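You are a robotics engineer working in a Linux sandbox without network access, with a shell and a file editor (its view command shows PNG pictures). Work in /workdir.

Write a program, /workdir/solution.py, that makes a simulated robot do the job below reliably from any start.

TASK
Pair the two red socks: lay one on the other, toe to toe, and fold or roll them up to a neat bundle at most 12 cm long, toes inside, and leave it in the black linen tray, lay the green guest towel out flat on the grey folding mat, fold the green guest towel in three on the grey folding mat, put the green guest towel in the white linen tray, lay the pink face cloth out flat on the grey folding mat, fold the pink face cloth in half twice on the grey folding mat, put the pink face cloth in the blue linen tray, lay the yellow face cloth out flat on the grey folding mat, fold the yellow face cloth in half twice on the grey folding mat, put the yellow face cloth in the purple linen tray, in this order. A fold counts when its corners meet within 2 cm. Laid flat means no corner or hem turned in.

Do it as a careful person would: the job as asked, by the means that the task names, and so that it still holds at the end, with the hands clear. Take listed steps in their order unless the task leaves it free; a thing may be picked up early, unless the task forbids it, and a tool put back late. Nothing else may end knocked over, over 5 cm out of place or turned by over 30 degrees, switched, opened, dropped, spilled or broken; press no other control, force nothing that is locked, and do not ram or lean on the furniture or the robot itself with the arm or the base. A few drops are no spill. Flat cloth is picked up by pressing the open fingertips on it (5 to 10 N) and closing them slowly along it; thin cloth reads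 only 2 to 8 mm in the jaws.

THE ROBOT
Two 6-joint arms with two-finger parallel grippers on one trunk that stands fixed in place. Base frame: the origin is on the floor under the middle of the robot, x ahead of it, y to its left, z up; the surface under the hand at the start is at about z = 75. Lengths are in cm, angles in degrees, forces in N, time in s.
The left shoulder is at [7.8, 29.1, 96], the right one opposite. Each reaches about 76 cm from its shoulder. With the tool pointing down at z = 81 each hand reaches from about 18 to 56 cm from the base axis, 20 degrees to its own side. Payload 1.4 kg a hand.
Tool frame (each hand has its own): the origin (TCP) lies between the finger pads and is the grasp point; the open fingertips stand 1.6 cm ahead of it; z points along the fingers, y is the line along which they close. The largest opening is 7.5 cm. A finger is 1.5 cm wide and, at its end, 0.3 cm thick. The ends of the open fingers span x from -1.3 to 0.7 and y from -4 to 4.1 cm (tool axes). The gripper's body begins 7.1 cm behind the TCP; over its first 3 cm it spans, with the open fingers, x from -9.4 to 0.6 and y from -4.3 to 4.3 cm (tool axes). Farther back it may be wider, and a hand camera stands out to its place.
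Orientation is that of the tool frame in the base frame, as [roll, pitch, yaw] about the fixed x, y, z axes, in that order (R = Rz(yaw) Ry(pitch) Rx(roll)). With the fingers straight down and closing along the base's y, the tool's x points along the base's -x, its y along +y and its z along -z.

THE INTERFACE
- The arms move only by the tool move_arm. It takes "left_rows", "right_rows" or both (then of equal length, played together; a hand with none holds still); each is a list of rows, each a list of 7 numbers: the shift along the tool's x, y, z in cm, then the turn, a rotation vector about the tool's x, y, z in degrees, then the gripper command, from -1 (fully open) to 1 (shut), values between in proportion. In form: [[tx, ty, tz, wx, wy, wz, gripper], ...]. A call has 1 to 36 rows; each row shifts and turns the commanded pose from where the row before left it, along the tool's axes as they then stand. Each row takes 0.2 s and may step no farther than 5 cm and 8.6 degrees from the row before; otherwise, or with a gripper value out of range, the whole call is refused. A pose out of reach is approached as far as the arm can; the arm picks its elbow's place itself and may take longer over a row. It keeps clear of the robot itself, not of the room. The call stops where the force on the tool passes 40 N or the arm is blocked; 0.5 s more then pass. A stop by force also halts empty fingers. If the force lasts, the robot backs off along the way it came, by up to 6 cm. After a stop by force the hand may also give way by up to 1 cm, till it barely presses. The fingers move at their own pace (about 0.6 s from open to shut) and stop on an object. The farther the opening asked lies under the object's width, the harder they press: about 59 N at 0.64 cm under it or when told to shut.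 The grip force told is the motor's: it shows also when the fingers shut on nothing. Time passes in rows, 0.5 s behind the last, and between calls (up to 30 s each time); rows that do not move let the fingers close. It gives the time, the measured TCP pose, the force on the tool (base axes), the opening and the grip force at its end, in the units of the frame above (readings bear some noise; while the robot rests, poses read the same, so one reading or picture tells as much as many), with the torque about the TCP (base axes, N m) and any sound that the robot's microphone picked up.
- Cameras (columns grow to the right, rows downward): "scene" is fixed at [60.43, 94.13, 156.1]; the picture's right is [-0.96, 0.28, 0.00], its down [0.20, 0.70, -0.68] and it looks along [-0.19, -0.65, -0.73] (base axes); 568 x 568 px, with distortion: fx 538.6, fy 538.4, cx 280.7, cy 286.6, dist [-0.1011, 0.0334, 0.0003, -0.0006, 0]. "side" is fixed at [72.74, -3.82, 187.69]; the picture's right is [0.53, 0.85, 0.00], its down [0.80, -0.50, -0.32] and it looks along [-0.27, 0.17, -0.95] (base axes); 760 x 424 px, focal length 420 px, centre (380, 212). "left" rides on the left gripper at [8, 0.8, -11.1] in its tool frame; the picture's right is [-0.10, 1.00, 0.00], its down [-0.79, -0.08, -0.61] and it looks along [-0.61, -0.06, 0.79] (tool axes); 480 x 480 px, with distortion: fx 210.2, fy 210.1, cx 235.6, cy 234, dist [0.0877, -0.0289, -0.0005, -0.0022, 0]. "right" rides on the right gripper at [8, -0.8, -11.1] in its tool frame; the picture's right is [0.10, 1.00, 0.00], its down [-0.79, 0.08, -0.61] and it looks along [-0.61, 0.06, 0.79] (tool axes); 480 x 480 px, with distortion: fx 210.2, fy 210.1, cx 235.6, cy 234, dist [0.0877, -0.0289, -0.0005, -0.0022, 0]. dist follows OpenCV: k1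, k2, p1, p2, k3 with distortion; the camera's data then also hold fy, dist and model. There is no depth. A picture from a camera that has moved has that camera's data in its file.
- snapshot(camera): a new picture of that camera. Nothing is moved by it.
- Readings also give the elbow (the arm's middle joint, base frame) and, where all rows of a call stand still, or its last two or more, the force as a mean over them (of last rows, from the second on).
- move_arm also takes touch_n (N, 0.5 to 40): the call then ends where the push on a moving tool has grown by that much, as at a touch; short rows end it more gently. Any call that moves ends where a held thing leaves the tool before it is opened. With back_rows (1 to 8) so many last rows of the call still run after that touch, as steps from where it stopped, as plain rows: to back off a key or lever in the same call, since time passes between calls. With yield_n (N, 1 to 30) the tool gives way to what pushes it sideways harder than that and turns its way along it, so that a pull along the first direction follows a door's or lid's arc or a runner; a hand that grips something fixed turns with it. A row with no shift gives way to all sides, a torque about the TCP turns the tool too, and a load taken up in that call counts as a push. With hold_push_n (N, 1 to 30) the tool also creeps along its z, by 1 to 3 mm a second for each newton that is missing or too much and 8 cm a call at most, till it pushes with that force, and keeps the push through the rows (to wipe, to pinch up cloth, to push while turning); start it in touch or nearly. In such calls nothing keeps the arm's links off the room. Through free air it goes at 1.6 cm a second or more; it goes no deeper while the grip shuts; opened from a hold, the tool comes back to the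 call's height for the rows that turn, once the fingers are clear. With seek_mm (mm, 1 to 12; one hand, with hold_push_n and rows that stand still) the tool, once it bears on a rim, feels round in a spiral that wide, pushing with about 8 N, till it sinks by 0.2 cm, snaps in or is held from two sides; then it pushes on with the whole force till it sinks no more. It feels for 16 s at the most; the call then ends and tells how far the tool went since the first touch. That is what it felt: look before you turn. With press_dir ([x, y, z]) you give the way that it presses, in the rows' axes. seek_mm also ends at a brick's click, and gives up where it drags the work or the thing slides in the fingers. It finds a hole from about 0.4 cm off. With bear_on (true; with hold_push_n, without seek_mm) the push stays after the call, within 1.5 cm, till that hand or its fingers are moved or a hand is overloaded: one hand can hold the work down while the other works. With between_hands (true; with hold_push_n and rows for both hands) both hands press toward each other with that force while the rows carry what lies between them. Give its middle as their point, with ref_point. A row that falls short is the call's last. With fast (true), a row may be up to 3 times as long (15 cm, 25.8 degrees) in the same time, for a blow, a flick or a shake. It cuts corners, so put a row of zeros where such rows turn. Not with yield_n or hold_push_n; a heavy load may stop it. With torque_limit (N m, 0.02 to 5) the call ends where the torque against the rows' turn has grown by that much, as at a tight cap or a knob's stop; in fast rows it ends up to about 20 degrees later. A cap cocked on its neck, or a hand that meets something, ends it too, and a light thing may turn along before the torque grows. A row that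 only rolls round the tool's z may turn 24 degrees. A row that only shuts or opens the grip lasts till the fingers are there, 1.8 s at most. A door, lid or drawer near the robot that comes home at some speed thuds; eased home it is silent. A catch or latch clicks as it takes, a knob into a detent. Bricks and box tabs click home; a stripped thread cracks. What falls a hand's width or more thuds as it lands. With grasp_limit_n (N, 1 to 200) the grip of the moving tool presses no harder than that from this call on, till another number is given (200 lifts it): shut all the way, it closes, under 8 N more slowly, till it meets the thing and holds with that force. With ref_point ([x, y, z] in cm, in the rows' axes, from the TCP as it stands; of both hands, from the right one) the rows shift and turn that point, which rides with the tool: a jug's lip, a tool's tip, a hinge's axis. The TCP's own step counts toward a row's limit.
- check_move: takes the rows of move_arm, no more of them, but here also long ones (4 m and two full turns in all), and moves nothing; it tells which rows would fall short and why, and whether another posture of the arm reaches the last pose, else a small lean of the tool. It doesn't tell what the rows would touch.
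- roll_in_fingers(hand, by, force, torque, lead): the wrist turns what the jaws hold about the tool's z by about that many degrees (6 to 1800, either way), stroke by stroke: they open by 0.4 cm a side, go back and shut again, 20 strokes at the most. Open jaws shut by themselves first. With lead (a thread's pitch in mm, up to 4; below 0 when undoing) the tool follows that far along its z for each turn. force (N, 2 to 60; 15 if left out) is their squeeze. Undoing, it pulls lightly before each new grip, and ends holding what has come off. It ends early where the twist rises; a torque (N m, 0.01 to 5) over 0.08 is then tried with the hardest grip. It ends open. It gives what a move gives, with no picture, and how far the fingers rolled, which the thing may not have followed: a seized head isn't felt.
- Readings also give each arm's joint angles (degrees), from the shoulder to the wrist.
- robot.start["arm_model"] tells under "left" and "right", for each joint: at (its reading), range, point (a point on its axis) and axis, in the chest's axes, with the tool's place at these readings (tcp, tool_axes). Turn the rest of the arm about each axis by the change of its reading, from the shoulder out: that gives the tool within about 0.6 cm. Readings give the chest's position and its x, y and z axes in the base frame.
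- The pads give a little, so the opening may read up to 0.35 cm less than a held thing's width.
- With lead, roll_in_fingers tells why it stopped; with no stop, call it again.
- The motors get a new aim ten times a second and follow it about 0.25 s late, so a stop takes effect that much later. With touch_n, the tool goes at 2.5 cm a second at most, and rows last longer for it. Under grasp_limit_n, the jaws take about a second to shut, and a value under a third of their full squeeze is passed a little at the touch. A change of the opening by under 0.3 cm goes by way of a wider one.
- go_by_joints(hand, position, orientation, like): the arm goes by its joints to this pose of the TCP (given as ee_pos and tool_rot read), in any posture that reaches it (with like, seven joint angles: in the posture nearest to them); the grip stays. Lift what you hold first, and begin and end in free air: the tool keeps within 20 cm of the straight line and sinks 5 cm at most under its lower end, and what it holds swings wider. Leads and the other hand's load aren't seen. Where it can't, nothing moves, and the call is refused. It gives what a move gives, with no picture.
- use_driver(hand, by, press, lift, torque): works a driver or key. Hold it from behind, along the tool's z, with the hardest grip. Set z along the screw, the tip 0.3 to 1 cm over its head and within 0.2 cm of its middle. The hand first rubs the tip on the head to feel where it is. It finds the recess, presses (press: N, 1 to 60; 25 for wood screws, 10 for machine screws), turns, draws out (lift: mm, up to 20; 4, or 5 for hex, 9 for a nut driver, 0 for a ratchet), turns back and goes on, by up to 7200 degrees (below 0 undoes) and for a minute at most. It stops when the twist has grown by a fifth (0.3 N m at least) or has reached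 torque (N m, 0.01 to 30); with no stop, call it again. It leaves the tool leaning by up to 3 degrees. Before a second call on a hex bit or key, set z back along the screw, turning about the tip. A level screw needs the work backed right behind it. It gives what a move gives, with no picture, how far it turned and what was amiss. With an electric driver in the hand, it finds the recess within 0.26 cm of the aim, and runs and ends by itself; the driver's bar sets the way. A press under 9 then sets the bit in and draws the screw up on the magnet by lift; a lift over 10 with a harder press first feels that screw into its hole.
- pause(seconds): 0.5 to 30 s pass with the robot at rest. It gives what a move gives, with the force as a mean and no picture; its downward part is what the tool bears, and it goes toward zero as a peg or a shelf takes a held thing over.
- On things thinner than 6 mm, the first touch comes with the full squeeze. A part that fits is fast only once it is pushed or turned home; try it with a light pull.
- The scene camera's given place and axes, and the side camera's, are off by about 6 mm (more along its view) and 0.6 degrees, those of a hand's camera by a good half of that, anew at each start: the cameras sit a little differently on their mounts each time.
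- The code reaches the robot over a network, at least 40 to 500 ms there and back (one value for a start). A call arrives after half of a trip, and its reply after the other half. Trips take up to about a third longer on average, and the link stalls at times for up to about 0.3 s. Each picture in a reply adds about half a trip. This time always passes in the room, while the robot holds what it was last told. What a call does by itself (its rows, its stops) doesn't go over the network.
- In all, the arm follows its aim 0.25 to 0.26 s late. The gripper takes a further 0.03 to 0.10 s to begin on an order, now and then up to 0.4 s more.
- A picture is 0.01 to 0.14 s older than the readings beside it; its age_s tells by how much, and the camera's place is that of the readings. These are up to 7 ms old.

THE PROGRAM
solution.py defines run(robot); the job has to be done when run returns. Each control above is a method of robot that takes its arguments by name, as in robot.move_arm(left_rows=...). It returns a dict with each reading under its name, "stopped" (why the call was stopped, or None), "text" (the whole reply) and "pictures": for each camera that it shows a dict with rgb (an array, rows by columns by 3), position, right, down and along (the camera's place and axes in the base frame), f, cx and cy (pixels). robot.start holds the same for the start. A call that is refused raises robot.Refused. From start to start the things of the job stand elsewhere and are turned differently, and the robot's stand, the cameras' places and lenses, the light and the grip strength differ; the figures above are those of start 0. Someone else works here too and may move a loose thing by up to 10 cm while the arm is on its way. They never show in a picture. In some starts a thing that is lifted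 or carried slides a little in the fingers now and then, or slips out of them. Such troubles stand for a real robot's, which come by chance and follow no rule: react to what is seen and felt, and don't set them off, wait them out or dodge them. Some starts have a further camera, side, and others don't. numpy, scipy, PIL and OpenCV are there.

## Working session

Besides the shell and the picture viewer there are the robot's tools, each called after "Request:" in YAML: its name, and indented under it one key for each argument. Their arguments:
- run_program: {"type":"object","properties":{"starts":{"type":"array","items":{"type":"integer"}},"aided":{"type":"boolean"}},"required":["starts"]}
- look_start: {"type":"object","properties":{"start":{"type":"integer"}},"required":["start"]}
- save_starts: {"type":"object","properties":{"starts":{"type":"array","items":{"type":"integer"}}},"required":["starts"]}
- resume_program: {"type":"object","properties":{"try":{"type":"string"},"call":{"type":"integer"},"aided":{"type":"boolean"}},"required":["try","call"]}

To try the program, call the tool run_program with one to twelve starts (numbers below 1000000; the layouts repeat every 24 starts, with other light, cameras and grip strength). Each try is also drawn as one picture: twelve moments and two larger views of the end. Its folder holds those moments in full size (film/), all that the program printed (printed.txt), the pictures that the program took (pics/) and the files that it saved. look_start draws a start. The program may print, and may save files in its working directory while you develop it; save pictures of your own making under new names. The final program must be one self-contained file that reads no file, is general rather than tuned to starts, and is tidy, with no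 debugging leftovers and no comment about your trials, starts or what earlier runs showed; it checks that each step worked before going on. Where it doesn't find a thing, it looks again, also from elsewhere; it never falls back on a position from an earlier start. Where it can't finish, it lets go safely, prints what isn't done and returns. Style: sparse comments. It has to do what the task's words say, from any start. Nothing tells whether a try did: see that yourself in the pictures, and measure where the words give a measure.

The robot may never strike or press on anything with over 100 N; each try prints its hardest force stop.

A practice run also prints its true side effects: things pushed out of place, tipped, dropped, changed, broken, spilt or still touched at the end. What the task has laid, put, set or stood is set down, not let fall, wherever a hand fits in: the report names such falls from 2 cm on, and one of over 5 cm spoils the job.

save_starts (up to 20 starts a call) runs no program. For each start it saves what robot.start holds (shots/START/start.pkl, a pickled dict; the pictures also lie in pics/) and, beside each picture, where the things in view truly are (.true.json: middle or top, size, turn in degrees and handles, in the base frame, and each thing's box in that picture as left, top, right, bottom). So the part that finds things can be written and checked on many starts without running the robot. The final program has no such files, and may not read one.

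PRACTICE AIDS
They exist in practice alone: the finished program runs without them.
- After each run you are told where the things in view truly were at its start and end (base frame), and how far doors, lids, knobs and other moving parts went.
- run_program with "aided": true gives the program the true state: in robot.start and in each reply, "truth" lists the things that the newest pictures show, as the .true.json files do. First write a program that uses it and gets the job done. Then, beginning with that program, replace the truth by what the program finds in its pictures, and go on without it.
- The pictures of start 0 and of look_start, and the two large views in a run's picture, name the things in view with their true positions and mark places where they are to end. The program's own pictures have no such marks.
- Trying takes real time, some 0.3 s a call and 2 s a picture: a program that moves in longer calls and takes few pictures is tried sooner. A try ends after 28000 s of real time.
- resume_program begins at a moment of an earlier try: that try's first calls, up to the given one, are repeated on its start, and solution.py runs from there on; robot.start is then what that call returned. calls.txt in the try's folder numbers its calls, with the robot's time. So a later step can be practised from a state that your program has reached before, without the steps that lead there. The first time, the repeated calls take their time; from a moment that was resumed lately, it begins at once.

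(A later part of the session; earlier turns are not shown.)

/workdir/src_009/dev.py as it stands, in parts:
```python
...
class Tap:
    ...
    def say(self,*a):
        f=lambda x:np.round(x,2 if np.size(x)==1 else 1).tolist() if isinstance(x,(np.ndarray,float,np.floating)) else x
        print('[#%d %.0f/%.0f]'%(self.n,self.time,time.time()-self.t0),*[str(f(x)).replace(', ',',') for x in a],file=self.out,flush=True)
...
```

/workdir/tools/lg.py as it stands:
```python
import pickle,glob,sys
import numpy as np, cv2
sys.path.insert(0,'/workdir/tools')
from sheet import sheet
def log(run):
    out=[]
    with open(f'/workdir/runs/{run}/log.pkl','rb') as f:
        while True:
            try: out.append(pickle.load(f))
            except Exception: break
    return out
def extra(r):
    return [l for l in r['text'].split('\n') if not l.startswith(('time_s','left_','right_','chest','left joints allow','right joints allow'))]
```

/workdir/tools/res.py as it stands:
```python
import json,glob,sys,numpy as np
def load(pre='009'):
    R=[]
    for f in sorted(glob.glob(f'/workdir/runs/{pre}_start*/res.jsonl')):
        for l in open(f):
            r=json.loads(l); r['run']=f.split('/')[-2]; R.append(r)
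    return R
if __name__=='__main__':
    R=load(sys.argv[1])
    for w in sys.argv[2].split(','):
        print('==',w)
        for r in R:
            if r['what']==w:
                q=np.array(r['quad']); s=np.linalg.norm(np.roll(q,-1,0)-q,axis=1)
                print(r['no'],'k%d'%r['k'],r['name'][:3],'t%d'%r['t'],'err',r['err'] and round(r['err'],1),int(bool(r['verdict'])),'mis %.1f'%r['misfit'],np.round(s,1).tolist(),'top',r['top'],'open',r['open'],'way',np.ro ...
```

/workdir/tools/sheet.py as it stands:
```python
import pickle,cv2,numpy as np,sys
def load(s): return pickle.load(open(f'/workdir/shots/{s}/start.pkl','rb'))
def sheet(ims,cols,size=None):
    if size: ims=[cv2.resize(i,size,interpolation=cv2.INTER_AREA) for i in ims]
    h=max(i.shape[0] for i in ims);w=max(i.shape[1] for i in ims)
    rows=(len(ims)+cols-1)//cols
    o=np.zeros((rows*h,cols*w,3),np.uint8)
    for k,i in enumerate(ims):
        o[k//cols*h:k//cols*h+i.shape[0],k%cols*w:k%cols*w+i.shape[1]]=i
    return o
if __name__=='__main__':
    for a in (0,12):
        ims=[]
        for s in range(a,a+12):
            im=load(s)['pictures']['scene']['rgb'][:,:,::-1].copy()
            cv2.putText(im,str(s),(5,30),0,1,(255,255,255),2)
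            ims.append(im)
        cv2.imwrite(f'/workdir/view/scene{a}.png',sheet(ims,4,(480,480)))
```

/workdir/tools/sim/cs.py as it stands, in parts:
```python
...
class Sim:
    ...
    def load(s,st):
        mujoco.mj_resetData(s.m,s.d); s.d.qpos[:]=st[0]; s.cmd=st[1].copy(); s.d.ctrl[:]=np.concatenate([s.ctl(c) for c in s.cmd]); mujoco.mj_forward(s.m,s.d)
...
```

```bash
cd /workdir; cat runs/009_*/say.txt | grep '  !' | sed 's/^\[[^]]*\] *//; s/[0-9.-]\+/N/g' | cut -c1-210 | sort | uniq -c | sort -rn | head -30; python3 - <<'E'
import pickle,glob,collections,re
c=collections.Counter()
for f in glob.glob('/workdir/runs/009_*/log.pkl'):
    F=open(f,'rb')
    while True:
        try: name,kw,r,t=pickle.load(F)
        except Exception: break
        if r.get('stopped'): c[re.sub(r'[0-9.-]+','N',r['stopped'])]+=1
for k,v in c.most_common(): print(v,k)
E
cat tools/calls.py
```

```text
     76 ! stopped in row N (left hand): the force on the tool passed its limit at N N (the readings are from after the stop); the commanded pose is now the measured one
     46 ! stopped in row N (right hand): the force on the tool passed its limit at N N (the readings are from after the stop); the commanded pose is now the measured one
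     15 ! right hand out of reach: row N (row N: joint N at its end (N is at the shoulder); short by N cm and N degrees)
     13 ! right hand out of reach: row N (row N: the arm can't take that pose from this posture; short by N cm and N degrees)
      2 ! stopped in row N (right hand): the held thing left the tool; the commanded pose is now the measured one
      2 ! stopped in row N (left hand): the held thing left the tool; the commanded pose is now the measured one
      2 ! left hand out of reach: row N (row N: the arm can't take that pose from this posture; short by N cm and N degrees)
      1 ! the right forearm leant on something,up to N N
      1 ! stopped in row N (right hand): the arm was blocked; the commanded pose is now the measured one
      1 ! left hand out of reach: row N (row N: the arm would meet the robot's body; short by N cm and N degrees)
      1 ! left hand out of reach: row N (row N: the arm is stretched; short by N cm and N degrees)
76 stopped in row N (left hand): the force on the tool passed its limit at N N (the readings are from after the stop); the commanded pose is now the measured one
62 stopped in row N (right hand): the force on the tool changed by as much as was asked; the commanded pose now lies on the row's line, as far along as the tool got
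52 stopped in row N (left hand): the force on the tool changed by as much as was asked; the commanded pose now lies on the row's line, as far along as the tool got
46 stopped in row N (right hand): the force on the tool passed its limit at N N (the readings are from after the stop); the commanded pose is now the measured one
2 stopped in row N (right hand): the held thing left the tool; the commanded pose is now the measured one
2 stopped in row N (left hand): the held thing left the tool; the commanded pose is now the measured one
1 stopped in row N (right hand): the arm was blocked; the commanded pose is now the measured one
"""calls.py RUN A B: readings of calls A..B"""
import sys; sys.path.insert(0,'/workdir/tools')
from lg import *
L=log(sys.argv[1]); a,b=int(sys.argv[2]),int(sys.argv[3])
for i in range(a-1,min(b,len(L))):
    name,kw,r,t=L[i]
    if name!='move_arm': print(i+1,name,kw); continue
    print(i+1,'t %.1f real %.0f'%(r['time_s'],t),{k:(len(v) if k.endswith('rows') else v) for k,v in kw.items()},(r['stopped'] or '')[:90],[e[:120] for e in extra(r) if 'stopped' not in e and 'stops so' not in e])
    for h in('left','right'):
        if h+'_rows' in kw:
            R=np.array(kw[h+'_rows'])
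            print('     ',h,r[h+'_ee_pos'],r[h+'_tool_rot'],'F',r[h+'_contact_force'],'gap',r[h+'_finger_gap'],r[h+'_gripper_force'],'sum',np.round(R[:,:3].sum(0),1),'g',np.round(R[[0,-1],6],2))
```

```bash
cd /workdir; python3 - <<'E'
import pickle,glob,numpy as np
# push statistics in the pinch calls: how far the command lies under the reading, force before/after
rows=[]
for f in sorted(glob.glob('/workdir/runs/009_*/log.pkl')):
    F=open(f,'rb'); prev=None
    while True:
        try: name,kw,r,t=pickle.load(F)
        except Exception: break
        if name=='move_arm':
            if 'hold_push_n' in kw and prev:
                for h in('left','right'):
                    if h+'_rows' in kw: rows.append((prev[h+'_contact_force'][2],r[h+'_contact_force'][2],r[h+'_ee_pos'][2]-prev[h+'_ee_pos'][2],r['time_s']-prev['time_s'],r[h+'_finger_gap']))
                last=r['text']
            prev=r
a=np.array(rows); print(len(a)); print(np.round(np.percentile(a,[2,10,25,50,75,90,98],axis=0),2)); print(last)
E
grep -h "NOTE flat" runs/009_*/say.txt | wc -l; python3 - <<'E'
import sys; sys.path.insert(0,'/workdir/tools')
from res import *
R=load('009'); import itertools
# lay-out statistics: holds between a start of lay_out and the next fold plan
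for run,g in itertools.groupby(R,lambda r:r['run']):
    n=0; out=[]; t0=None
    for r in g:
        if r['what']=='flat':
            n+=1; t0=t0 or r['t']; t1=r['t']; o=r['open']
        elif r['what'] in('half','part') and n: out.append('%s%d/%ds/%.2f'%(r['name'][0],n,t1-t0,o)); n=0; t0=None
    print(run,*out,'| left',n)
E
```

```text
598
[[-0.1   4.99 -0.61  2.1   0.  ]
 [ 0.7   6.7  -0.29  2.3   0.21]
 [ 1.82  7.3  -0.14  2.5   0.25]
 [ 3.9   7.9  -0.04  3.    0.3 ]
 [ 6.88  8.5   0.05  7.    0.42]
 [11.    9.2   0.15  7.2   0.69]
 [25.31 10.5   0.36 11.4   1.38]]
time_s: 1035.6
left_ee_pos: [31.79, 0.57, 78.51]
left_tool_rot: [168.8, -3.6, 175.1]
left_contact_force: [0.7, 0.8, 10.5]
left_mean force: [0.87, -0.04, 9.65]
left_wrist_torque: [-0.02, -0.06, -0.04]
left_finger_gap: 0.68
left_gripper_force: 23.4
left_joint angles: [47.0, 53.9, 0.0, 72.6, 63.7, 95.9, 42.3]
left_elbow: [22.09, 12.7, 111.55]
right_ee_pos: [20.9, -48.84, 96.61]
right_tool_rot: [-179.9, 3.3, 130.0]
right_contact_force: [0.1, -0.8, -0.9]
right_mean force: [0.16, -0.27, 0.0]
right_wrist_torque: [0.02, -0.02, 0.01]
right_finger_gap: 7.45
right_gripper_force: 0.1
right_joint angles: [-51.5, -0.4, 0.0, 107.6, 69.4, 90.0, -1.5]
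right_elbow: [7.07, -31.44, 122.42]
left joints allow a turn about the tool's z of: [170.0, -70.0]
chest position: [-0.02, 0.03, 95.99]
chest axes: [[1.0, 0.0, 0.0001], [0.0, 1.0, 0.0], [-0.0001, 0.0, 1.0]]
258
009_start48 | left 19
009_start49 | left 24
009_start50 y3/50s/1.00 y3/59s/0.99 y5/110s/1.00 g11/278s/0.99 g5/111s/1.00 | left 0
009_start51 | left 16
009_start52 p5/75s/1.00 p5/119s/1.00 y4/74s/1.00 y7/153s/0.99 y3/59s/0.99 | left 4
009_start53 y3/61s/1.00 y3/53s/1.00 g8/185s/1.00 p4/74s/0.99 p2/27s/1.00 p2/28s/1.00 p2/32s/1.00 | left 0
009_start57 g12/276s/1.00 g4/77s/1.00 p4/74s/1.00 p4/72s/1.00 p3/44s/1.00 | left 2
009_start58 p5/76s/0.99 p11/242s/0.98 | left 18
009_start59 y10/215s/0.95 y3/50s/0.97 y3/36s/0.98 | left 10
009_start60 | left 0
009_start65 | left 4
009_start67 p3/50s/0.98 p5/95s/1.00 y5/84s/0.99 y4/73s/0.99 y4/76s/1.00 g6/116s/1.00 | left 0
```

```bash
cd /workdir; for s in 48 51; do echo == $s; grep -n "JOB\|NOTE flat\|hold\|cand\|taut\|shut\|  !" runs/009_start$s/say.txt | awk '/JOB (green|pink|yellow)/{p=1} p' | sed 's/^[0-9]*://' | grep -v shut | cut -c1-150 | sed 's/\[\[.*//; s/NOTE flat None//; s/err None//' | head -75; done
```

```text
== 48
[#110 140/1714] JOB green guest towel
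[#113 142/1720]  [24.4,15.2,21.8,13.9] misfit 5.48 off 17.46  0.22 82.5 
[#113 142/1720]    cand [(0.82,0.5),(0.89,2.7)]
[#113 142/1720] hold left [57.4,10.3] 214.58 0.0
[#118 155/1773]    ! stopped in row 31 (left hand): the force on the tool passed its limit at 40 N (the readings are from after the stop); the command
[#119 157/1815]    ! stopped in row 4 (left hand): the force on the tool passed its limit at 40 N (the readings are from after the stop); the commande
[#120 158/1833]    ! stopped in row 3 (left hand): the force on the tool passed its limit at 40 N (the readings are from after the stop); the commande
[#123 160/1837]  [31.8,12.4,34.9,14.1] misfit 7.05 off 12.78  0.33 93.3 
[#123 160/1837]    cand [(0.89,8.9),(0.68,11.9),(0.93,0.3),(0.04,0.8),(0.79,1.0)]
[#123 160/1838] hold left [49.4,24.2] 402.58 82.42 right [39.2,-3.5] 263.63 -28.63
[#133 175/1984]  [33.7,14.2,32.6,15.8] misfit 5.81 off 10.99  0.36 89.0 
[#133 175/1984]    cand [(0.4,2.5),(0.46,5.6),(0.25,11.7),(0.85,14.3),(0.73,0.1),(0.21,0.6)]
[#133 175/1984] hold left [48.8,23.7] 397.97 87.03 right [35.6,-3.0] 239.2 5.8
[#137 181/2033]    ! stopped in row 11 (right hand): the force on the tool passed its limit at 40 N (the readings are from after the stop); the comman
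[#140 183/2038]  [32.4,15.0,32.7,15.5] misfit 4.85 off 10.23  0.36 88.6 
[#140 183/2038]    cand [(0.42,2.6),(0.45,5.2),(0.63,14.5),(0.88,0.2),(0.13,0.6)]
[#140 183/2038] hold left [49.1,23.9] 381.99 -96.99 right [44.0,1.4] 295.78 119.22
[#144 188/2087]    ! stopped in row 3 (right hand): the force on the tool passed its limit at 40 N (the readings are from after the stop); the command
[#147 191/2099]  [34.4,14.4,37.3,15.8] misfit 5.57 off 10.84  0.36 88.1 
[#147 191/2099]    cand [(0.82,7.0),(0.52,14.9),(0.71,9.6),(0.7,0.3),(0.54,3.4),(0.34,0.6)]
[#147 191/2099] hold left [48.9,24.1] 400.26 84.74 right [34.0,-4.8] 244.62 0.38
[#152 198/2110]  [35.5,13.8,38.6,15.8] misfit 5.96 off 11.43  0.36 88.1 
[#152 198/2110]    cand [(0.81,7.5),(0.4,14.3),(0.81,0.1),(0.28,0.5),(0.06,1.3)]
[#152 198/2110] hold left [49.1,24.1] 398.4 86.6 right [32.5,-5.5] 242.61 2.39
[#157 204/2122]  [35.1,13.9,36.2,15.8] misfit 4.71 off 11.32  0.36 88.1 
[#157 204/2122]    cand [(0.85,7.2),(0.28,14.3),(0.89,0.1),(0.27,0.5)]
[#157 204/2122] hold left [49.0,24.0] 400.95 84.05 right [32.6,-5.1] 242.75 2.25
[#162 211/2141]  [35.1,13.7,38.2,15.6] misfit 5.98 off 11.49  0.36 87.9 
[#162 211/2141]    cand [(0.89,6.9),(0.25,14.5),(0.88,0.3),(0.26,0.5)]
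[#162 211/2142] hold left [49.1,24.1] 403.3 81.7 right [32.4,-4.8] 243.32 1.68
[#167 217/2162]  [34.6,13.5,37.8,16.0] misfit 5.89 off 11.72  0.36 87.7 
[#167 217/2162]    cand [(0.82,6.4),(0.39,14.3),(0.88,0.1),(0.18,3.5),(0.3,0.6)]
[#167 217/2162] hold left [49.0,24.1] 399.41 85.59 right [32.5,-4.4] 239.6 5.4
[#171 222/2206]    ! stopped in row 2 (right hand): the force on the tool passed its limit at 40 N (the readings are from after the stop); the command
[#173 223/2234]    ! stopped in row 3 (left hand): the force on the tool passed its limit at 40 N (the readings are from after the stop); the commande
[#176 226/2248]  [28.6,14.9,28.2,17.4] misfit 3.26 off 11.05  0.36 86.7 
[#176 226/2248]    cand [(0.36,2.3),(0.62,3.9),(0.21,15.7),(0.47,0.1)]
[#176 226/2248] hold left [49.0,24.0] 398.75 86.25 right [36.0,0.3] 239.35 5.65
[#180 231/2313]    ! stopped in row 4 (right hand): the held thing left the tool; the commanded pose is now the measured one
[#182 234/2361]    ! stopped in row 6 (right hand): the force on the tool passed its limit at 40 N (the readings are from after the stop); the command
[#185 236/2396]  [26.9,11.1,33.2,16.5] misfit 4.4 off 14.05  0.35 84.3 
[#185 236/2396]    cand [(0.44,3.1),(0.33,7.0),(0.39,0.2),(0.54,4.6)]
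[#185 236/2396] hold left [48.2,23.6] 399.2 85.8 right [33.3,1.9] 294.84 120.16
[#189 241/2448]    ! stopped in row 4 (right hand): the force on the tool passed its limit at 40 N (the readings are from after the stop); the command
[#192 244/2454]  [26.8,15.6,34.5,15.8] misfit 6.59 off 12.47  0.35 84.3 
[#192 244/2454]    cand [(0.44,3.0),(0.16,3.1),(0.81,8.2),(0.4,0.3),(0.65,4.2)]
[#192 244/2454] hold right [39.2,5.4] 308.39 0.0
[#197 254/2571]    ! stopped in row 6 (right hand): the force on the tool passed its limit at 40 N (the readings are from after the stop); the command
[#198 257/2630]    ! stopped in row 4 (right hand): the force on the tool passed its limit at 40 N (the readings are from after the stop); the command
[#199 258/2653]    ! stopped in row 5 (right hand): the force on the tool passed its limit at 40 N (the readings are from after the stop); the command
[#201 260/2668]    ! stopped in row 3 (right hand): the force on the tool passed its limit at 40 N (the readings are from after the stop); the command
[#203 261/2684]    ! stopped in row 3 (right hand): the force on the tool passed its limit at 40 N (the readings are from after the stop); the command
[#204 261/2687]  [14.4,15.6,18.6,14.1] misfit 2.82 off 24.92  0.35 88.8 
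[#204 261/2687]    cand [(0.24,1.6),(0.18,7.2),(0.89,0.3),(0.19,3.1)]
[#204 261/2687] hold left [48.8,24.1] 414.26 0.0
[#209 272/2820]    ! stopped in row 4 (left hand): the force on the tool passed its limit at 40 N (the readings are from after the stop); the commande
[#210 273/2844]    ! stopped in row 5 (left hand): the force on the tool passed its limit at 40 N (the readings are from after the stop); the commande
[#213 275/2852]  [19.6,23.7,21.0,25.0] misfit 5.91 off 15.62  0.35 88.0 
[#213 275/2853]    cand [(0.43,1.6),(0.16,7.0),(0.65,8.7),(0.69,13.6),(0.56,20.6),(0.09,0.2),(0.07,1.2),(0.17,2.6)]
[#213 275/2853] hold left [47.4,3.6] 232.05 0.0
[#217 280/2861]  [27.6,17.0,30.2,15.2] misfit 3.59 off 11.7  0.35 88.0 
[#217 280/2861]    cand [(0.73,1.6),(0.9,14.8),(0.07,0.5),(0.34,3.9)]
[#217 280/2861] hold right [43.8,-2.8] 306.99 0.0
[#223 288/2874]  [27.5,17.8,27.1,14.6] misfit 3.37 off 12.25  0.35 88.0 
[#223 288/2874]    cand [(0.79,1.2),(0.41,14.9),(0.06,0.4)]
[#223 288/2874] hold left [32.7,2.5] 253.66 0.0
[#229 299/3121]    ! stopped in row 3 (left hand): the force on the tool passed its limit at 40 N (the readings are from after the stop); the commande
[#231 300/3153]    ! stopped in row 3 (left hand): the force on the tool passed its limit at 40 N (the readings are from after the stop); the commande
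[#233 301/3183]    ! stopped in row 3 (left hand): the force on the tool passed its limit at 40 N (the readings are from after the stop); the commande
[#234 301/3186]  [27.7,12.0,33.3,9.1] misfit 5.38 off 16.07  0.34 83.8 
[#234 301/3186]    cand [(0.42,1.3),(0.57,10.5),(0.78,9.3)]
[#234 301/3186] hold left [56.7,21.5] 36.51 108.49 right [32.7,7.5] 256.11 168.89
[#235 303/3218]    ! stopped in row 3 (left hand): the force on the tool passed its limit at 40 N (the readings are from after the stop); the commande
[#236 304/3246]    ! stopped in row 4 (left hand): the force on the tool passed its limit at 40 N (the readings are from after the stop); the commande
[#239 306/3289]  [25.8,13.0,28.1,16.1] misfit 3.25 off 13.51  0.35 82.7 
== 51
[#163 347/2150] JOB green guest towel
[#166 350/2156]  [24.5,15.4,21.6,15.1] misfit 7.02 off 17.66  0.21 83.6 
[#166 350/2156]    cand [(0.85,0.3),(0.9,3.3),(0.34,5.1),(0.43,4.7)]
[#166 350/2156] hold right [59.5,-20.5] 185.98 0.0
[#176 371/2213]  [10.5,41.8,14.0,45.7] misfit 6.77 off 14.69  0.45 78.7 
[#176 371/2213]    cand [(0.33,9.5),(0.79,7.7),(0.42,6.0),(0.98,0.1),(0.22,4.9),(0.96,0.1)]
[#176 371/2213] hold left [23.7,-0.3] 75.72 29.28 right [42.1,-36.0] 338.04 86.96
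[#183 389/2268] taut 44.06 0.31 0.24
[#187 397/2294]  [46.6,19.5,46.6,19.5] misfit 13.08 off 7.25  0.45 79.1 
[#187 397/2294]    cand [(0.96,0.7),(0.87,0.0),(0.95,0.3),(0.64,2.5),(0.86,0.7),(0.33,2.5)]
[#187 397/2294] hold left [43.0,-10.3] 382.01 -67.01 right [28.9,-39.9] 254.6 -19.6
[#194 411/2371] taut 35.69 0.31 0.28
[#200 422/2411]  [23.5,38.4,25.6,39.4] misfit 6.52 off 1.66  0.98 77.1 
[#200 422/2411]    cand [(0.97,0.3),(0.84,6.3),(0.34,0.3),(0.18,12.2),(0.84,8.2),(0.93,5.9)]
[#200 422/2411] hold left [27.9,-5.7] 101.46 13.54 right [29.2,-33.6] 235.09 -0.09
[#207 437/2480] taut 44.15 0.21 0.32
[#213 448/2515]  [40.5,21.4,40.5,21.4] misfit 9.91 off 3.81  0.58 78.2 
[#213 448/2515]    cand [(0.99,0.4),(0.81,6.5),(0.86,8.4),(0.93,0.1),(0.84,0.6)]
[#213 448/2515] hold left [49.7,-12.4] 75.97 49.03 right [29.7,-40.3] 328.18 96.82
[#220 462/2576] taut 44.25 0.22 0.42
[#226 477/2650]  [22.4,26.7,24.5,28.1] misfit 9.91 off 12.6  0.44 81.0 
[#226 477/2650]    cand [(0.75,0.2),(0.9,0.4),(0.76,0.8),(0.98,1.3)]
[#226 477/2650] hold left [31.6,1.9] 194.52 -39.52 right [55.4,-12.4] 333.19 -108.19
[#233 493/2733] taut 33.88 0.37 0.23
[#239 504/2774]  [26.1,35.2,23.8,41.0] misfit 2.85 off 4.06  0.87 78.5 
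[#239 504/2774]    cand [(0.93,0.3),(0.76,3.2),(0.14,0.7),(0.93,0.4)]
[#239 504/2774] hold left [26.2,-0.3] 123.45 -8.45 right [45.0,-34.5] 297.91 -62.91
[#246 517/2819] taut 43.65 0.27 0.42
[#250 525/2853]  [19.5,47.2,19.0,47.2] misfit 12.79 off 7.93  0.54 79.3 
[#250 525/2853]    cand [(0.78,1.6),(0.86,0.1),(0.93,0.3),(0.94,1.5)]
[#250 525/2853] hold right [28.5,2.4] 137.75 0.0
[#258 543/2968]  [15.6,42.1,15.0,46.5] misfit 9.39 off 10.2  0.41 79.6 
[#258 543/2968]    cand [(0.98,3.1),(0.36,7.0),(0.52,4.1),(0.48,0.1),(0.76,4.7)]
[#258 543/2968] hold left [22.1,-9.4] 129.5 -44.5 right [50.7,-40.6] 531.43 73.57
[#266 557/3002]  [15.7,36.6,16.8,48.7] misfit 5.8 off 9.51  0.41 79.9 
[#266 557/3002]    cand [(0.48,2.8),(0.5,7.1),(0.44,4.1),(0.64,0.2),(0.87,4.9)]
[#266 557/3002] hold right [22.0,-10.0] 118.15 0.0
[#277 584/3082]  [16.0,45.3,15.3,41.7] misfit 9.13 off 9.9  0.49 79.0 
[#277 584/3082]    cand [(0.56,0.5),(0.2,5.2),(0.97,0.3),(0.24,8.1),(0.99,0.2)]
[#277 584/3082] hold left [25.6,0.7] 119.11 -4.11 right [45.5,-34.1] 312.34 -77.34
[#284 597/3121] taut 43.99 0.28 0.28
[#288 605/3154]  [18.7,47.0,17.9,47.0] misfit 13.88 off 7.71  0.49 80.8 
[#288 605/3154]    cand [(0.74,3.1),(0.16,6.3),(0.18,4.3),(0.91,0.2),(0.88,0.5)]
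[#288 605/3154] hold left [42.9,-9.8] 372.8 -67.8 right [30.1,-40.6] 216.74 18.26
[#295 620/3215] taut 44.11 0.24 0.36
[#301 631/3259]  [24.2,28.6,24.4,30.4] misfit 10.21 off 10.7  0.42 79.9 
[#301 631/3259]    cand [(0.43,0.5),(0.92,1.2),(0.87,1.6),(0.93,0.2)]
[#301 631/3260] hold left [28.4,3.3] 184.3 -39.3 right [53.8,-18.6] 336.77 -111.77
[#308 646/3314] taut 34.91 0.27 0.26
[#314 657/3354]  [25.9,38.0,21.3,38.2] misfit 3.2 off 3.94  0.83 78.9 
[#314 657/3354]    cand [(0.99,1.6),(0.53,5.0),(0.78,1.7),(0.99,0.4)]
[#314 657/3354] hold left [27.7,-0.5] 125.51 -10.51 right [29.4,-34.0] 213.38 -8.38
[#321 671/3414] taut 36.94 0.25 0.29
[#327 682/3448]  [26.8,39.3,21.6,39.9] misfit 1.09 off 3.56  0.93 78.4 
[#327 682/3448]    cand [(0.99,1.3),(0.96,0.4),(0.77,0.9),(0.98,0.1)]
[#327 682/3448] hold left [49.3,0.7] 48.97 -103.97 right [48.6,-35.1] 343.47 101.53
[#334 695/3514] taut 34.79 0.37 0.26
[#340 706/3555]  [25.2,38.8,24.7,39.0] misfit 7.02 off 0.63  0.96 78.8 
[#340 706/3555]    cand [(0.98,1.0),(0.96,0.6),(0.91,0.2),(0.92,7.5),(0.97,1.9)]
[#340 706/3555] hold left [48.5,0.5] 407.08 -102.08 right [49.1,-34.8] 293.36 101.64
```

```bash
cd /workdir; cat tools/vs.py; ls runs/009_start51/v | tr '\n' ' ' | cut -c1-1500
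```

```text
"""vs.py COLS SIZE globs...: sheet of kept views; TOP=half (cm) draws them from above around the outline"""
import pickle,glob,sys,cv2,numpy as np,os
sys.path.insert(0,'/workdir/tools')
from sheet import sheet
G={}
exec(''.join(open(f'/workdir/src/{n}.py').read()+'\n' for n in 'a_base b_view c_world d_rig e_see'.split()),G)
def lv(f): return pickle.load(open(f,'rb'))
def mkview(d):
    v=G['View'](d['name'],dict(rgb=d['rgb'],position=d['pos'],right=d['R'][:,0],down=d['R'][:,1],along=d['R'][:,2],f=d['K'][0,0],fy=d['K'][1,1],cx=d['K'][0,2],cy=d['K'][1,2],dist=d['dist']))
    v.free=np.unpackbits(d['free'])[:v.free.size].reshape(v.free.shape).astype(np.float32)
    c=d.get('cast')
    if c is not None and len(c)==3: v.ch-=c
    else: v.balance(np.r_[c if c is not None else (0,0),4.4],G['raised'](np.mgrid[18:66:1.5,-45:45:1.5].reshape(2,-1).T,75.3))
    return v
def top(views,centre,half,size,z=75.7):
    g=np.indices((size,size)).transpose(1,2,0)*(2*half/(size-1)); grid=G['raised'](centre+half-g,z)
    out=np.zeros((size,size,3),np.uint8); best=np.zeros((size,size))
    for v in views:
        uv=v.project(grid); w=(G['sample'](np.ones_like(v.free),uv)>0.99)*(0.01+(G['sample'](v.free,uv)>0.99))*(v.K[0,0]*(v.pos[2]-z)/((grid-v.pos)**2).sum(-1))
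        im=cv2.remap(v.rgb,uv.astype(np.float32),None,cv2.INTER_CUBIC); m=w>best; out[m]=im[m][:,::-1]; best=np.maximum(best,w)
    return out,lambda p:tuple(np.round((centre+half-np.array(p)[:2])[::-1]*(size-1)/(2*half)).astype(int).tolist())
def pic(f,size=None,half=None):
    d=lv(f)
    if half and d['pts']:
        P=np.concatenate(d['pts']); c=(P.max(0)+P.min(0))/2
        im,px=top([mkview(v) for v in d['views']],c,half,size)
        if os.environ.get('GAM'): im=(255*(im/255.)**0.6).astype(np.uint8)
        col=os.path.basename(f)[4:-4]
        if 'grey folding mat' in d['T'] and not os.environ.get('PLAIN'):
            off=d['mat'][:2]-np.array(d['T']['grey folding mat']['top'][:2])
            for n,t in d['T'].items():
                if n.startswith(col) and 'own_corners' in t:
                    for k,p in enumerate(t['own_corners']): cv2.circle(im,px(np.array(p[:2])+off),3,[(255,0,0),(0,0,0),(255,255,255),(255,0,255)][k],1)
    else:
        im=d['views'][0]['rgb'][:,:,::-1].copy()
        if d['views'][0]['name']!='scene': im=im[::-1,::-1].copy()
        if size: im=cv2.resize(im,(size,size),interpolation=cv2.INTER_AREA)
    cv2.putText(im,f.split('/')[-3].split('_start')[-1]+' '+os.path.basename(f)[:-4]+' #%d'%d['n'],(4,14),0,0.45,(0,255,255),1)
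    return im
if __name__=='__main__':
    fs=[f for p in sys.argv[3:] for f in sorted(glob.glob('/workdir/runs/'+p+('' if p.endswith('.pkl') else '.pkl')))]
    cv2.imwrite('/workdir/view/a.png',sheet([pic(f,int(sys.argv[2]),float(os.environ.get('TOP',0))) for f in fs],int(sys.argv[1]))); print(len(fs))
001_red.pkl 002_close.pkl 003_close.pkl 004_red.pkl 005_close.pkl 006_extra.pkl 007_red.pkl 008_close.pkl 009_extra.pkl 010_red.pkl 011_tray.pkl 012_close.pkl 013_recheck.pkl 014_red.pkl 015_close.pkl 016_red.pkl 017_close.pkl 018_red.pkl 019_close.pkl 020_extra.pkl 021_red.pkl 022_close.pkl 023_red.pkl 024_close.pkl 025_red.pkl 026_close.pkl 027_red.pkl 028_close.pkl 029_red.pkl 030_close.pkl 031_red.pkl 032_close.pkl 033_red.pkl 034_close.pkl 035_red.pkl 036_close.pkl 037_red.pkl 038_close.pkl 039_red.pkl 040_close.pkl 041_red.pkl 042_close.pkl 043_green.pkl 044_close.pkl 045_green.pkl 046_close.pkl 047_close.pkl 048_green.pkl 049_close.pkl 050_close.pkl 051_green.pkl 052_close.pkl 053_close.pkl 054_green.pkl 055_close.pkl 056_close.pkl 057_green.pkl 058_close.pkl 059_close.pkl 060_green.pkl 061_close.pkl 062_close.pkl 063_green.pkl 064_close.pkl 065_green.pkl 066_close.pkl 067_close.pkl 068_green.pkl 069_close.pkl 070_green.pkl 071_close.pkl 072_close.pkl 073_green.pkl 074_close.pkl 075_close.pkl 076_green.pkl 077_close.pkl 078_close.pkl 079_green.pkl 080_close.pkl 081_close.pkl 082_green.pkl 083_close.pkl 084_close.pkl 085_green.pkl 086_close.pkl 087_close.pkl 
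```

```bash
cd /workdir; export OMP_NUM_THREADS=1 OPENBLAS_NUM_THREADS=1; ls runs/009_start48/v | grep -n green | head -5; grep -A14 "JOB green" runs/009_start48/say.txt | cut -c1-260; python3 tools/calls.py 009_start48 114 121; python3 tools/vs.py 3 420 $(ls runs/009_start48/v | grep -A5 -m1 green | sed 's/^/009_start48\/v\//')
```

```text
36:036_green.pkl
38:038_green.pkl
41:041_green.pkl
44:044_green.pkl
47:047_green.pkl
[#110 140/1714] JOB green guest towel
[#113 142/1720] NOTE flat None [24.4,15.2,21.8,13.9] misfit 5.48 off 17.46 err None 0.22 82.5 [[64.8,27.0,75.3],[71.5,18.9,75.7],[54.8,8.7,75.4],[66.7,24.8,80.6]]
[#113 142/1720]    cand [(0.82,0.5),(0.89,2.7)]
[#113 142/1720] hold left [57.4,10.3] 214.58 0.0
[#115 145/1724] close left [0.0,-0.5] 0.009999999776482582 yaw/lean -55.42 14.85
[#116 146/1727] down [56.0,8.8,75.7] [0.1,0.3,0.5]
[#117 148/1732] shut [56.5,8.8,75.4] [-1.6,1.1,6.2] 0.23 59.2
[#118 155/1773]    ! stopped in row 31 (left hand): the force on the tool passed its limit at 40 N (the readings are from after the stop); the commanded pose is now the measured one
[#119 157/1815]    ! stopped in row 4 (left hand): the force on the tool passed its limit at 40 N (the readings are from after the stop); the commanded pose is now the measured one
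[#120 158/1833]    ! stopped in row 3 (left hand): the force on the tool passed its limit at 40 N (the readings are from after the stop); the commanded pose is now the measured one
[#123 160/1837] NOTE flat None [31.8,12.4,34.9,14.1] misfit 7.05 off 12.78 err None 0.33 93.3 [[51.7,26.0,75.6],[36.3,14.0,75.7],[32.7,-0.1,91.8],[31.4,8.1,78.3]]
[#123 160/1837]    cand [(0.89,8.9),(0.68,11.9),(0.93,0.3),(0.04,0.8),(0.79,1.0)]
[#123 160/1838] hold left [49.4,24.2] 402.58 82.42 right [39.2,-3.5] 263.63 -28.63
[#125 164/1842] close left [0.0,0.0] 0.0 yaw/lean -47.42 5.0
[#126 164/1843] close right [-1.4,1.8] 0.07000000029802322 yaw/lean -6.37 5.0
114 t 144.8 real 1722 {'left_rows': 7, 'fast': True}  []
      left [55.63, 9.62, 80.61] [175.5, 13.9, 119.9] F [0.0, 0.2, 0.3] gap 7.45 0.0 sum [ -2.7 -11.2  24.9] g [-1. -1.]
115 snapshot {'camera': 'left'}
116 t 146.3 real 1727 {'left_rows': 4}  []
      left [55.64, 9.01, 77.06] [175.8, 14.4, 119.5] F [0.1, 0.3, 0.5] gap 3.54 0.0 sum [ 0.4 -0.6  3.7] g [0.04 0.04]
117 t 148.3 real 1732 {'left_rows': 6, 'hold_push_n': 7.0}  []
      left [56.14, 9.03, 76.77] [174.3, 14.5, 119.4] F [-1.8, 1.0, 6.4] gap 0.23 59.2 sum [0. 0. 0.] g [0.04 1.  ]
118 t 155.1 real 1773 {'left_rows': 33} stopped in row 31 (left hand): the force on the tool passed its limit at 40 N (the reading []
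      left [32.9, 0.59, 93.98] [180.0, 4.6, 147.5] F [-1.2, 2.8, 1.3] gap 0.22 59.1 sum [  5.1 -32.6  -7.9] g [1. 1.]
119 t 157.3 real 1815 {'left_rows': 4} stopped in row 4 (left hand): the force on the tool passed its limit at 40 N (the readings []
      left [33.07, 0.75, 94.1] [-179.9, 4.6, 147.8] F [-1.2, 2.3, -1.1] gap 3.23 0.1 sum [-0.3  0.2 -5. ] g [0.14 0.14]
120 t 158.5 real 1833 {'left_rows': 5, 'fast': True} stopped in row 3 (left hand): the force on the tool passed its limit at 40 N (the readings []
      left [31.19, 2.3, 95.87] [178.7, 5.1, 160.3] F [0.1, 0.2, -0.5] gap 7.54 0.1 sum [  7.3   3.7 -10.7] g [-1. -1.]
121 snapshot {'camera': 'left'}
6
```

View /workdir/view/a.png

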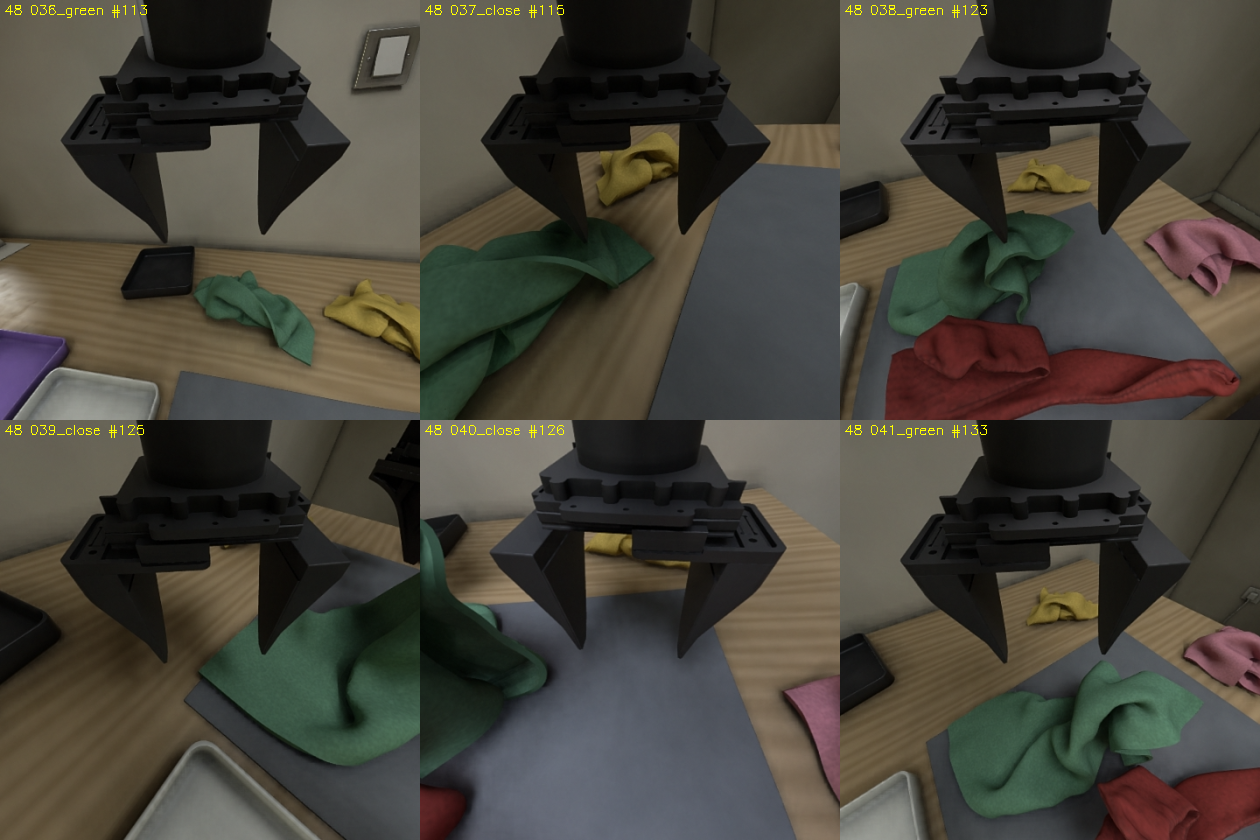

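```bash
cd /workdir; cat > tools/slow.py <<'E'
import sys; sys.path.insert(0,'/workdir/tools')
from lg import *
import re
for run in sys.argv[2:]:
    L=log(run); says={}
    for l in open(f'/workdir/runs/{run}/say.txt'):
        m=re.match(r'\[#(\d+) \S+ (\S+) ?(\S*)',l)
        if m and m.group(2) in('shut','SOCKS','JOB','!','over','in','taut','NOTE'): says.setdefault(int(m.group(1)),[]).append(m.group(2)[:5]+(':'+m.group(3)[:4] if m.group(2) in('SOCKS','JOB','NOTE') else ''))
    t0=r0=0; out=[]
    for i,(name,kw,r,t) in enumerate(L[:int(sys.argv[1])]):
        if name=='move_arm':
            g=''.join('/%.2f'%r[h+'_finger_gap'] for h in('left','right') if h+'_rows' in kw and kw[h+'_rows'][-1][6]>0.9)
            out.append('%d%s%s'%((t-r0)/(r['time_s']-t0),'P' if 'hold_push_n' in kw else '',g))
        t0=r.get('time_s',t0); r0=t
        out+=['<'+s+'>' for s in says.get(i+1,[]) if s not in('shut','over')]
    print(run,' '.join(out)); print()
E
python3 tools/slow.py 75 009_start{48,50,60,65,49,51,52,57,58,59}
```

```text
009_start48 1 1 <SOCKS:look> 1 2 10P/0.21/0.29 9/0.22/0.26 8 1 <SOCKS:look> 1 3 21P/0.24 38/0.22 22 19 <SOCKS:fold> 16 14 20P/0.21 36/0.21 19 17 18 14 18 17 15 14 12 13 14 13 14 16 20 15 27 <SOCKS:fold> 19 22 17 <SOCKS:fold> 13 14 39P/0.38 42/0.37 19 15 <SOCKS:look> 14 11 11 <SOCKS:look> 12 11 <SOCKS:look> 2 1 <SOCKS:look> 1

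009_start50 1 1 <SOCKS:look> 1 1 10P/0.21/0.24 16/0.19/0.19 10 1 <SOCKS:look> 1 2 9P/0.20 15/0.20 7 3 <SOCKS:fold> 1 3 9P/0.23 10/0.23 6 2 <SOCKS:fold> 1 1 2 14P/1.31 22/1.17 23/1.17 <in> 11 2 <SOCKS:stow> <JOB:yell> 0 <NOTE:flat> 1 1 3P/0.26 3/0.22 2 1 <NOTE:flat> 1 1 4P/0.30/0.27 4/0.30/0.27 3/0.30/0.27 <taut> 3/0.30/0.27 2 1 1 <NOTE:flat> 1 1 3P/0.32/0.25 4/0.25/0.25

009_start60 1 <SOCKS:look> 1 1 12P/0.24/0.20 25/0.22/0.18 16 1 <SOCKS:look> 0 2 9P/0.20 12/0.21 3 1 <SOCKS:fold> 1 1 7P/0.16 6/0.16 7 5 <SOCKS:fold> 1 2 7P/0.63 10/0.40 8 3 <SOCKS:fold> 1 1 3 17P/1.36 34/1.20 32/1.19 <in> 32 37 24 <SOCKS:stow> 10 34 62P/0.92 68/0.92 43 25 0 <SOCKS:look> 11 26 48P/1.20 45/1.20 31 28 18 19

009_start65 1 1 <SOCKS:look> 1 2 9P/0.19/0.23 11/0.19/0.23 9 1 <SOCKS:look> 1 1 <SOCKS:fold> 1 3 27P/0.23 39/0.22 23 18 <SOCKS:fold> 13 9 28P/2.76 26/3.39 15 1 <SOCKS:fold> 1 14 38P/2.29 35/2.82 39 30 39 34 <SOCKS:look> 35 37 25 23 <SOCKS:look> 27 1 0 <SOCKS:look> 0 8 24P/2.92 28/3.45 15 0 <SOCKS:fold> 0 8 22P/2.71 23/2.92 24

009_start49 1 1 <SOCKS:look> 1 2 7P/0.24/0.24 10/0.23/0.24 6 1 <SOCKS:look> 1 2 9P/0.24 11/0.21 10 3 <SOCKS:fold> 1 3 6P/0.38 7/0.35 9 3 <SOCKS:fold> 1 1 5 18P/1.52 17/1.37 16/1.37 <in> 14 3 <SOCKS:stow> 3 3 1 0 <SOCKS:look> 2 2 <SOCKS:look> 1 3 <SOCKS:look> 1 0 <SOCKS:look> 2 3 <SOCKS:look> 1 3 <SOCKS:look> 1

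009_start51 1 <SOCKS:look> 1 2 9P/0.20/0.21 16/0.20/0.21 8 1 <SOCKS:look> 1 2 8P/0.27 12/0.30 18 3 <SOCKS:fold> 1 3 7P/0.17 7/0.17 6 1 <SOCKS:fold> 1 1 5 17P/1.38 36/1.31 12/1.30 <in> 10 3 <SOCKS:stow> 2 6 21P/0.37 30/0.36 5 1 <SOCKS:look> 1 2 6P/0.34 9/0.34 5 1 1 <SOCKS:look> 1 2 5P/0.35 5/0.34 4 1 <SOCKS:fold> 1 2 7P/0.38 7/0.33 3

009_start52 1 <SOCKS:look> 1 1 8P/0.24/0.22 11/0.24/0.19 7 1 <SOCKS:look> 1 3 11P/0.24 16/0.25 9 2 <SOCKS:fold> 1 3 10P/0.19 12/0.19 10 2 <SOCKS:fold> 1 1 4 13P/1.36 24/1.21 15/1.21 <in> 10 2 <SOCKS:stow> <JOB:pink> 1 <NOTE:flat> 1 1 3P/0.26 3/0.25 3 1 <NOTE:flat> 1 2 4P/0.27/0.41 4/0.27/0.35 4/0.27/0.35 <taut> 4/0.22/0.39 3 1 <NOTE:flat> 1 2 3P/0.40 3/0.36 3 1 <NOTE:flat> 1

009_start57 1 <SOCKS:look> 1 2 8P/0.21/0.21 10/0.20/0.21 9 1 <SOCKS:look> 1 3 10P/0.23 9/0.23 8 4 <SOCKS:fold> 1 2 5P/0.19 6/0.18 7 2 <SOCKS:fold> 1 4 10P/0.19 9/0.19 7 3 <SOCKS:fold> 1 1 4 15P/1.31 25/1.24 17/1.24 <in> 50 22 <SOCKS:stow> <JOB:gree> 1 <NOTE:flat> 1 1 3P/0.31 3/0.25 3 1 1 <NOTE:flat> 1 2 2P/0.14/0.25 3/0.12/0.27 3/0.11/0.27 <taut> 3/0.12/0.23 3 1

009_start58 1 1 <SOCKS:look> 1 2 9P/0.25/0.30 8/0.20/0.26 6 1 <SOCKS:look> 1 2 8P/0.26 12/0.25 8 2 1 <SOCKS:fold> 1 4 10P/0.18 8/0.17 8 3 <SOCKS:fold> 1 1 4 25P/1.50 22/1.39 19/1.39 <in> 13 1 <SOCKS:stow> 3 9 9P/0.00 7 1 1 <SOCKS:look> 2 6 7P/0.01 4 2 <SOCKS:look> 1 7 24P/0.21 21/0.21 8 2 <SOCKS:look> 1 3 6P/0.46

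009_start59 1 <SOCKS:look> 1 3 8P/0.21/0.20 10/0.21/0.20 9 1 <SOCKS:look> 1 2 8P/0.21 16/0.23 9 3 <SOCKS:fold> 1 4 10P/0.20 9/0.21 6 1 <SOCKS:fold> 1 1 3 16P/1.46 23/1.28 36/1.27 <in> 12 2 <SOCKS:stow> 3 10 11P/0.25 7/0.19 7 1 <SOCKS:look> 1 <JOB:yell> 1 <NOTE:flat> 0 2 2P/0.00 2 1 <NOTE:flat> 1 2 3P/0.30 4/0.30 6 1 <NOTE:flat> 1 5 10P/0.52/0.40 9/0.50/0.39
```

```bash
cd /workdir; export OMP_NUM_THREADS=1 OPENBLAS_NUM_THREADS=1; TOP=28 GAM=1 python3 tools/vs.py 5 300 '009_start51/v/*green'
```

```text
16
```

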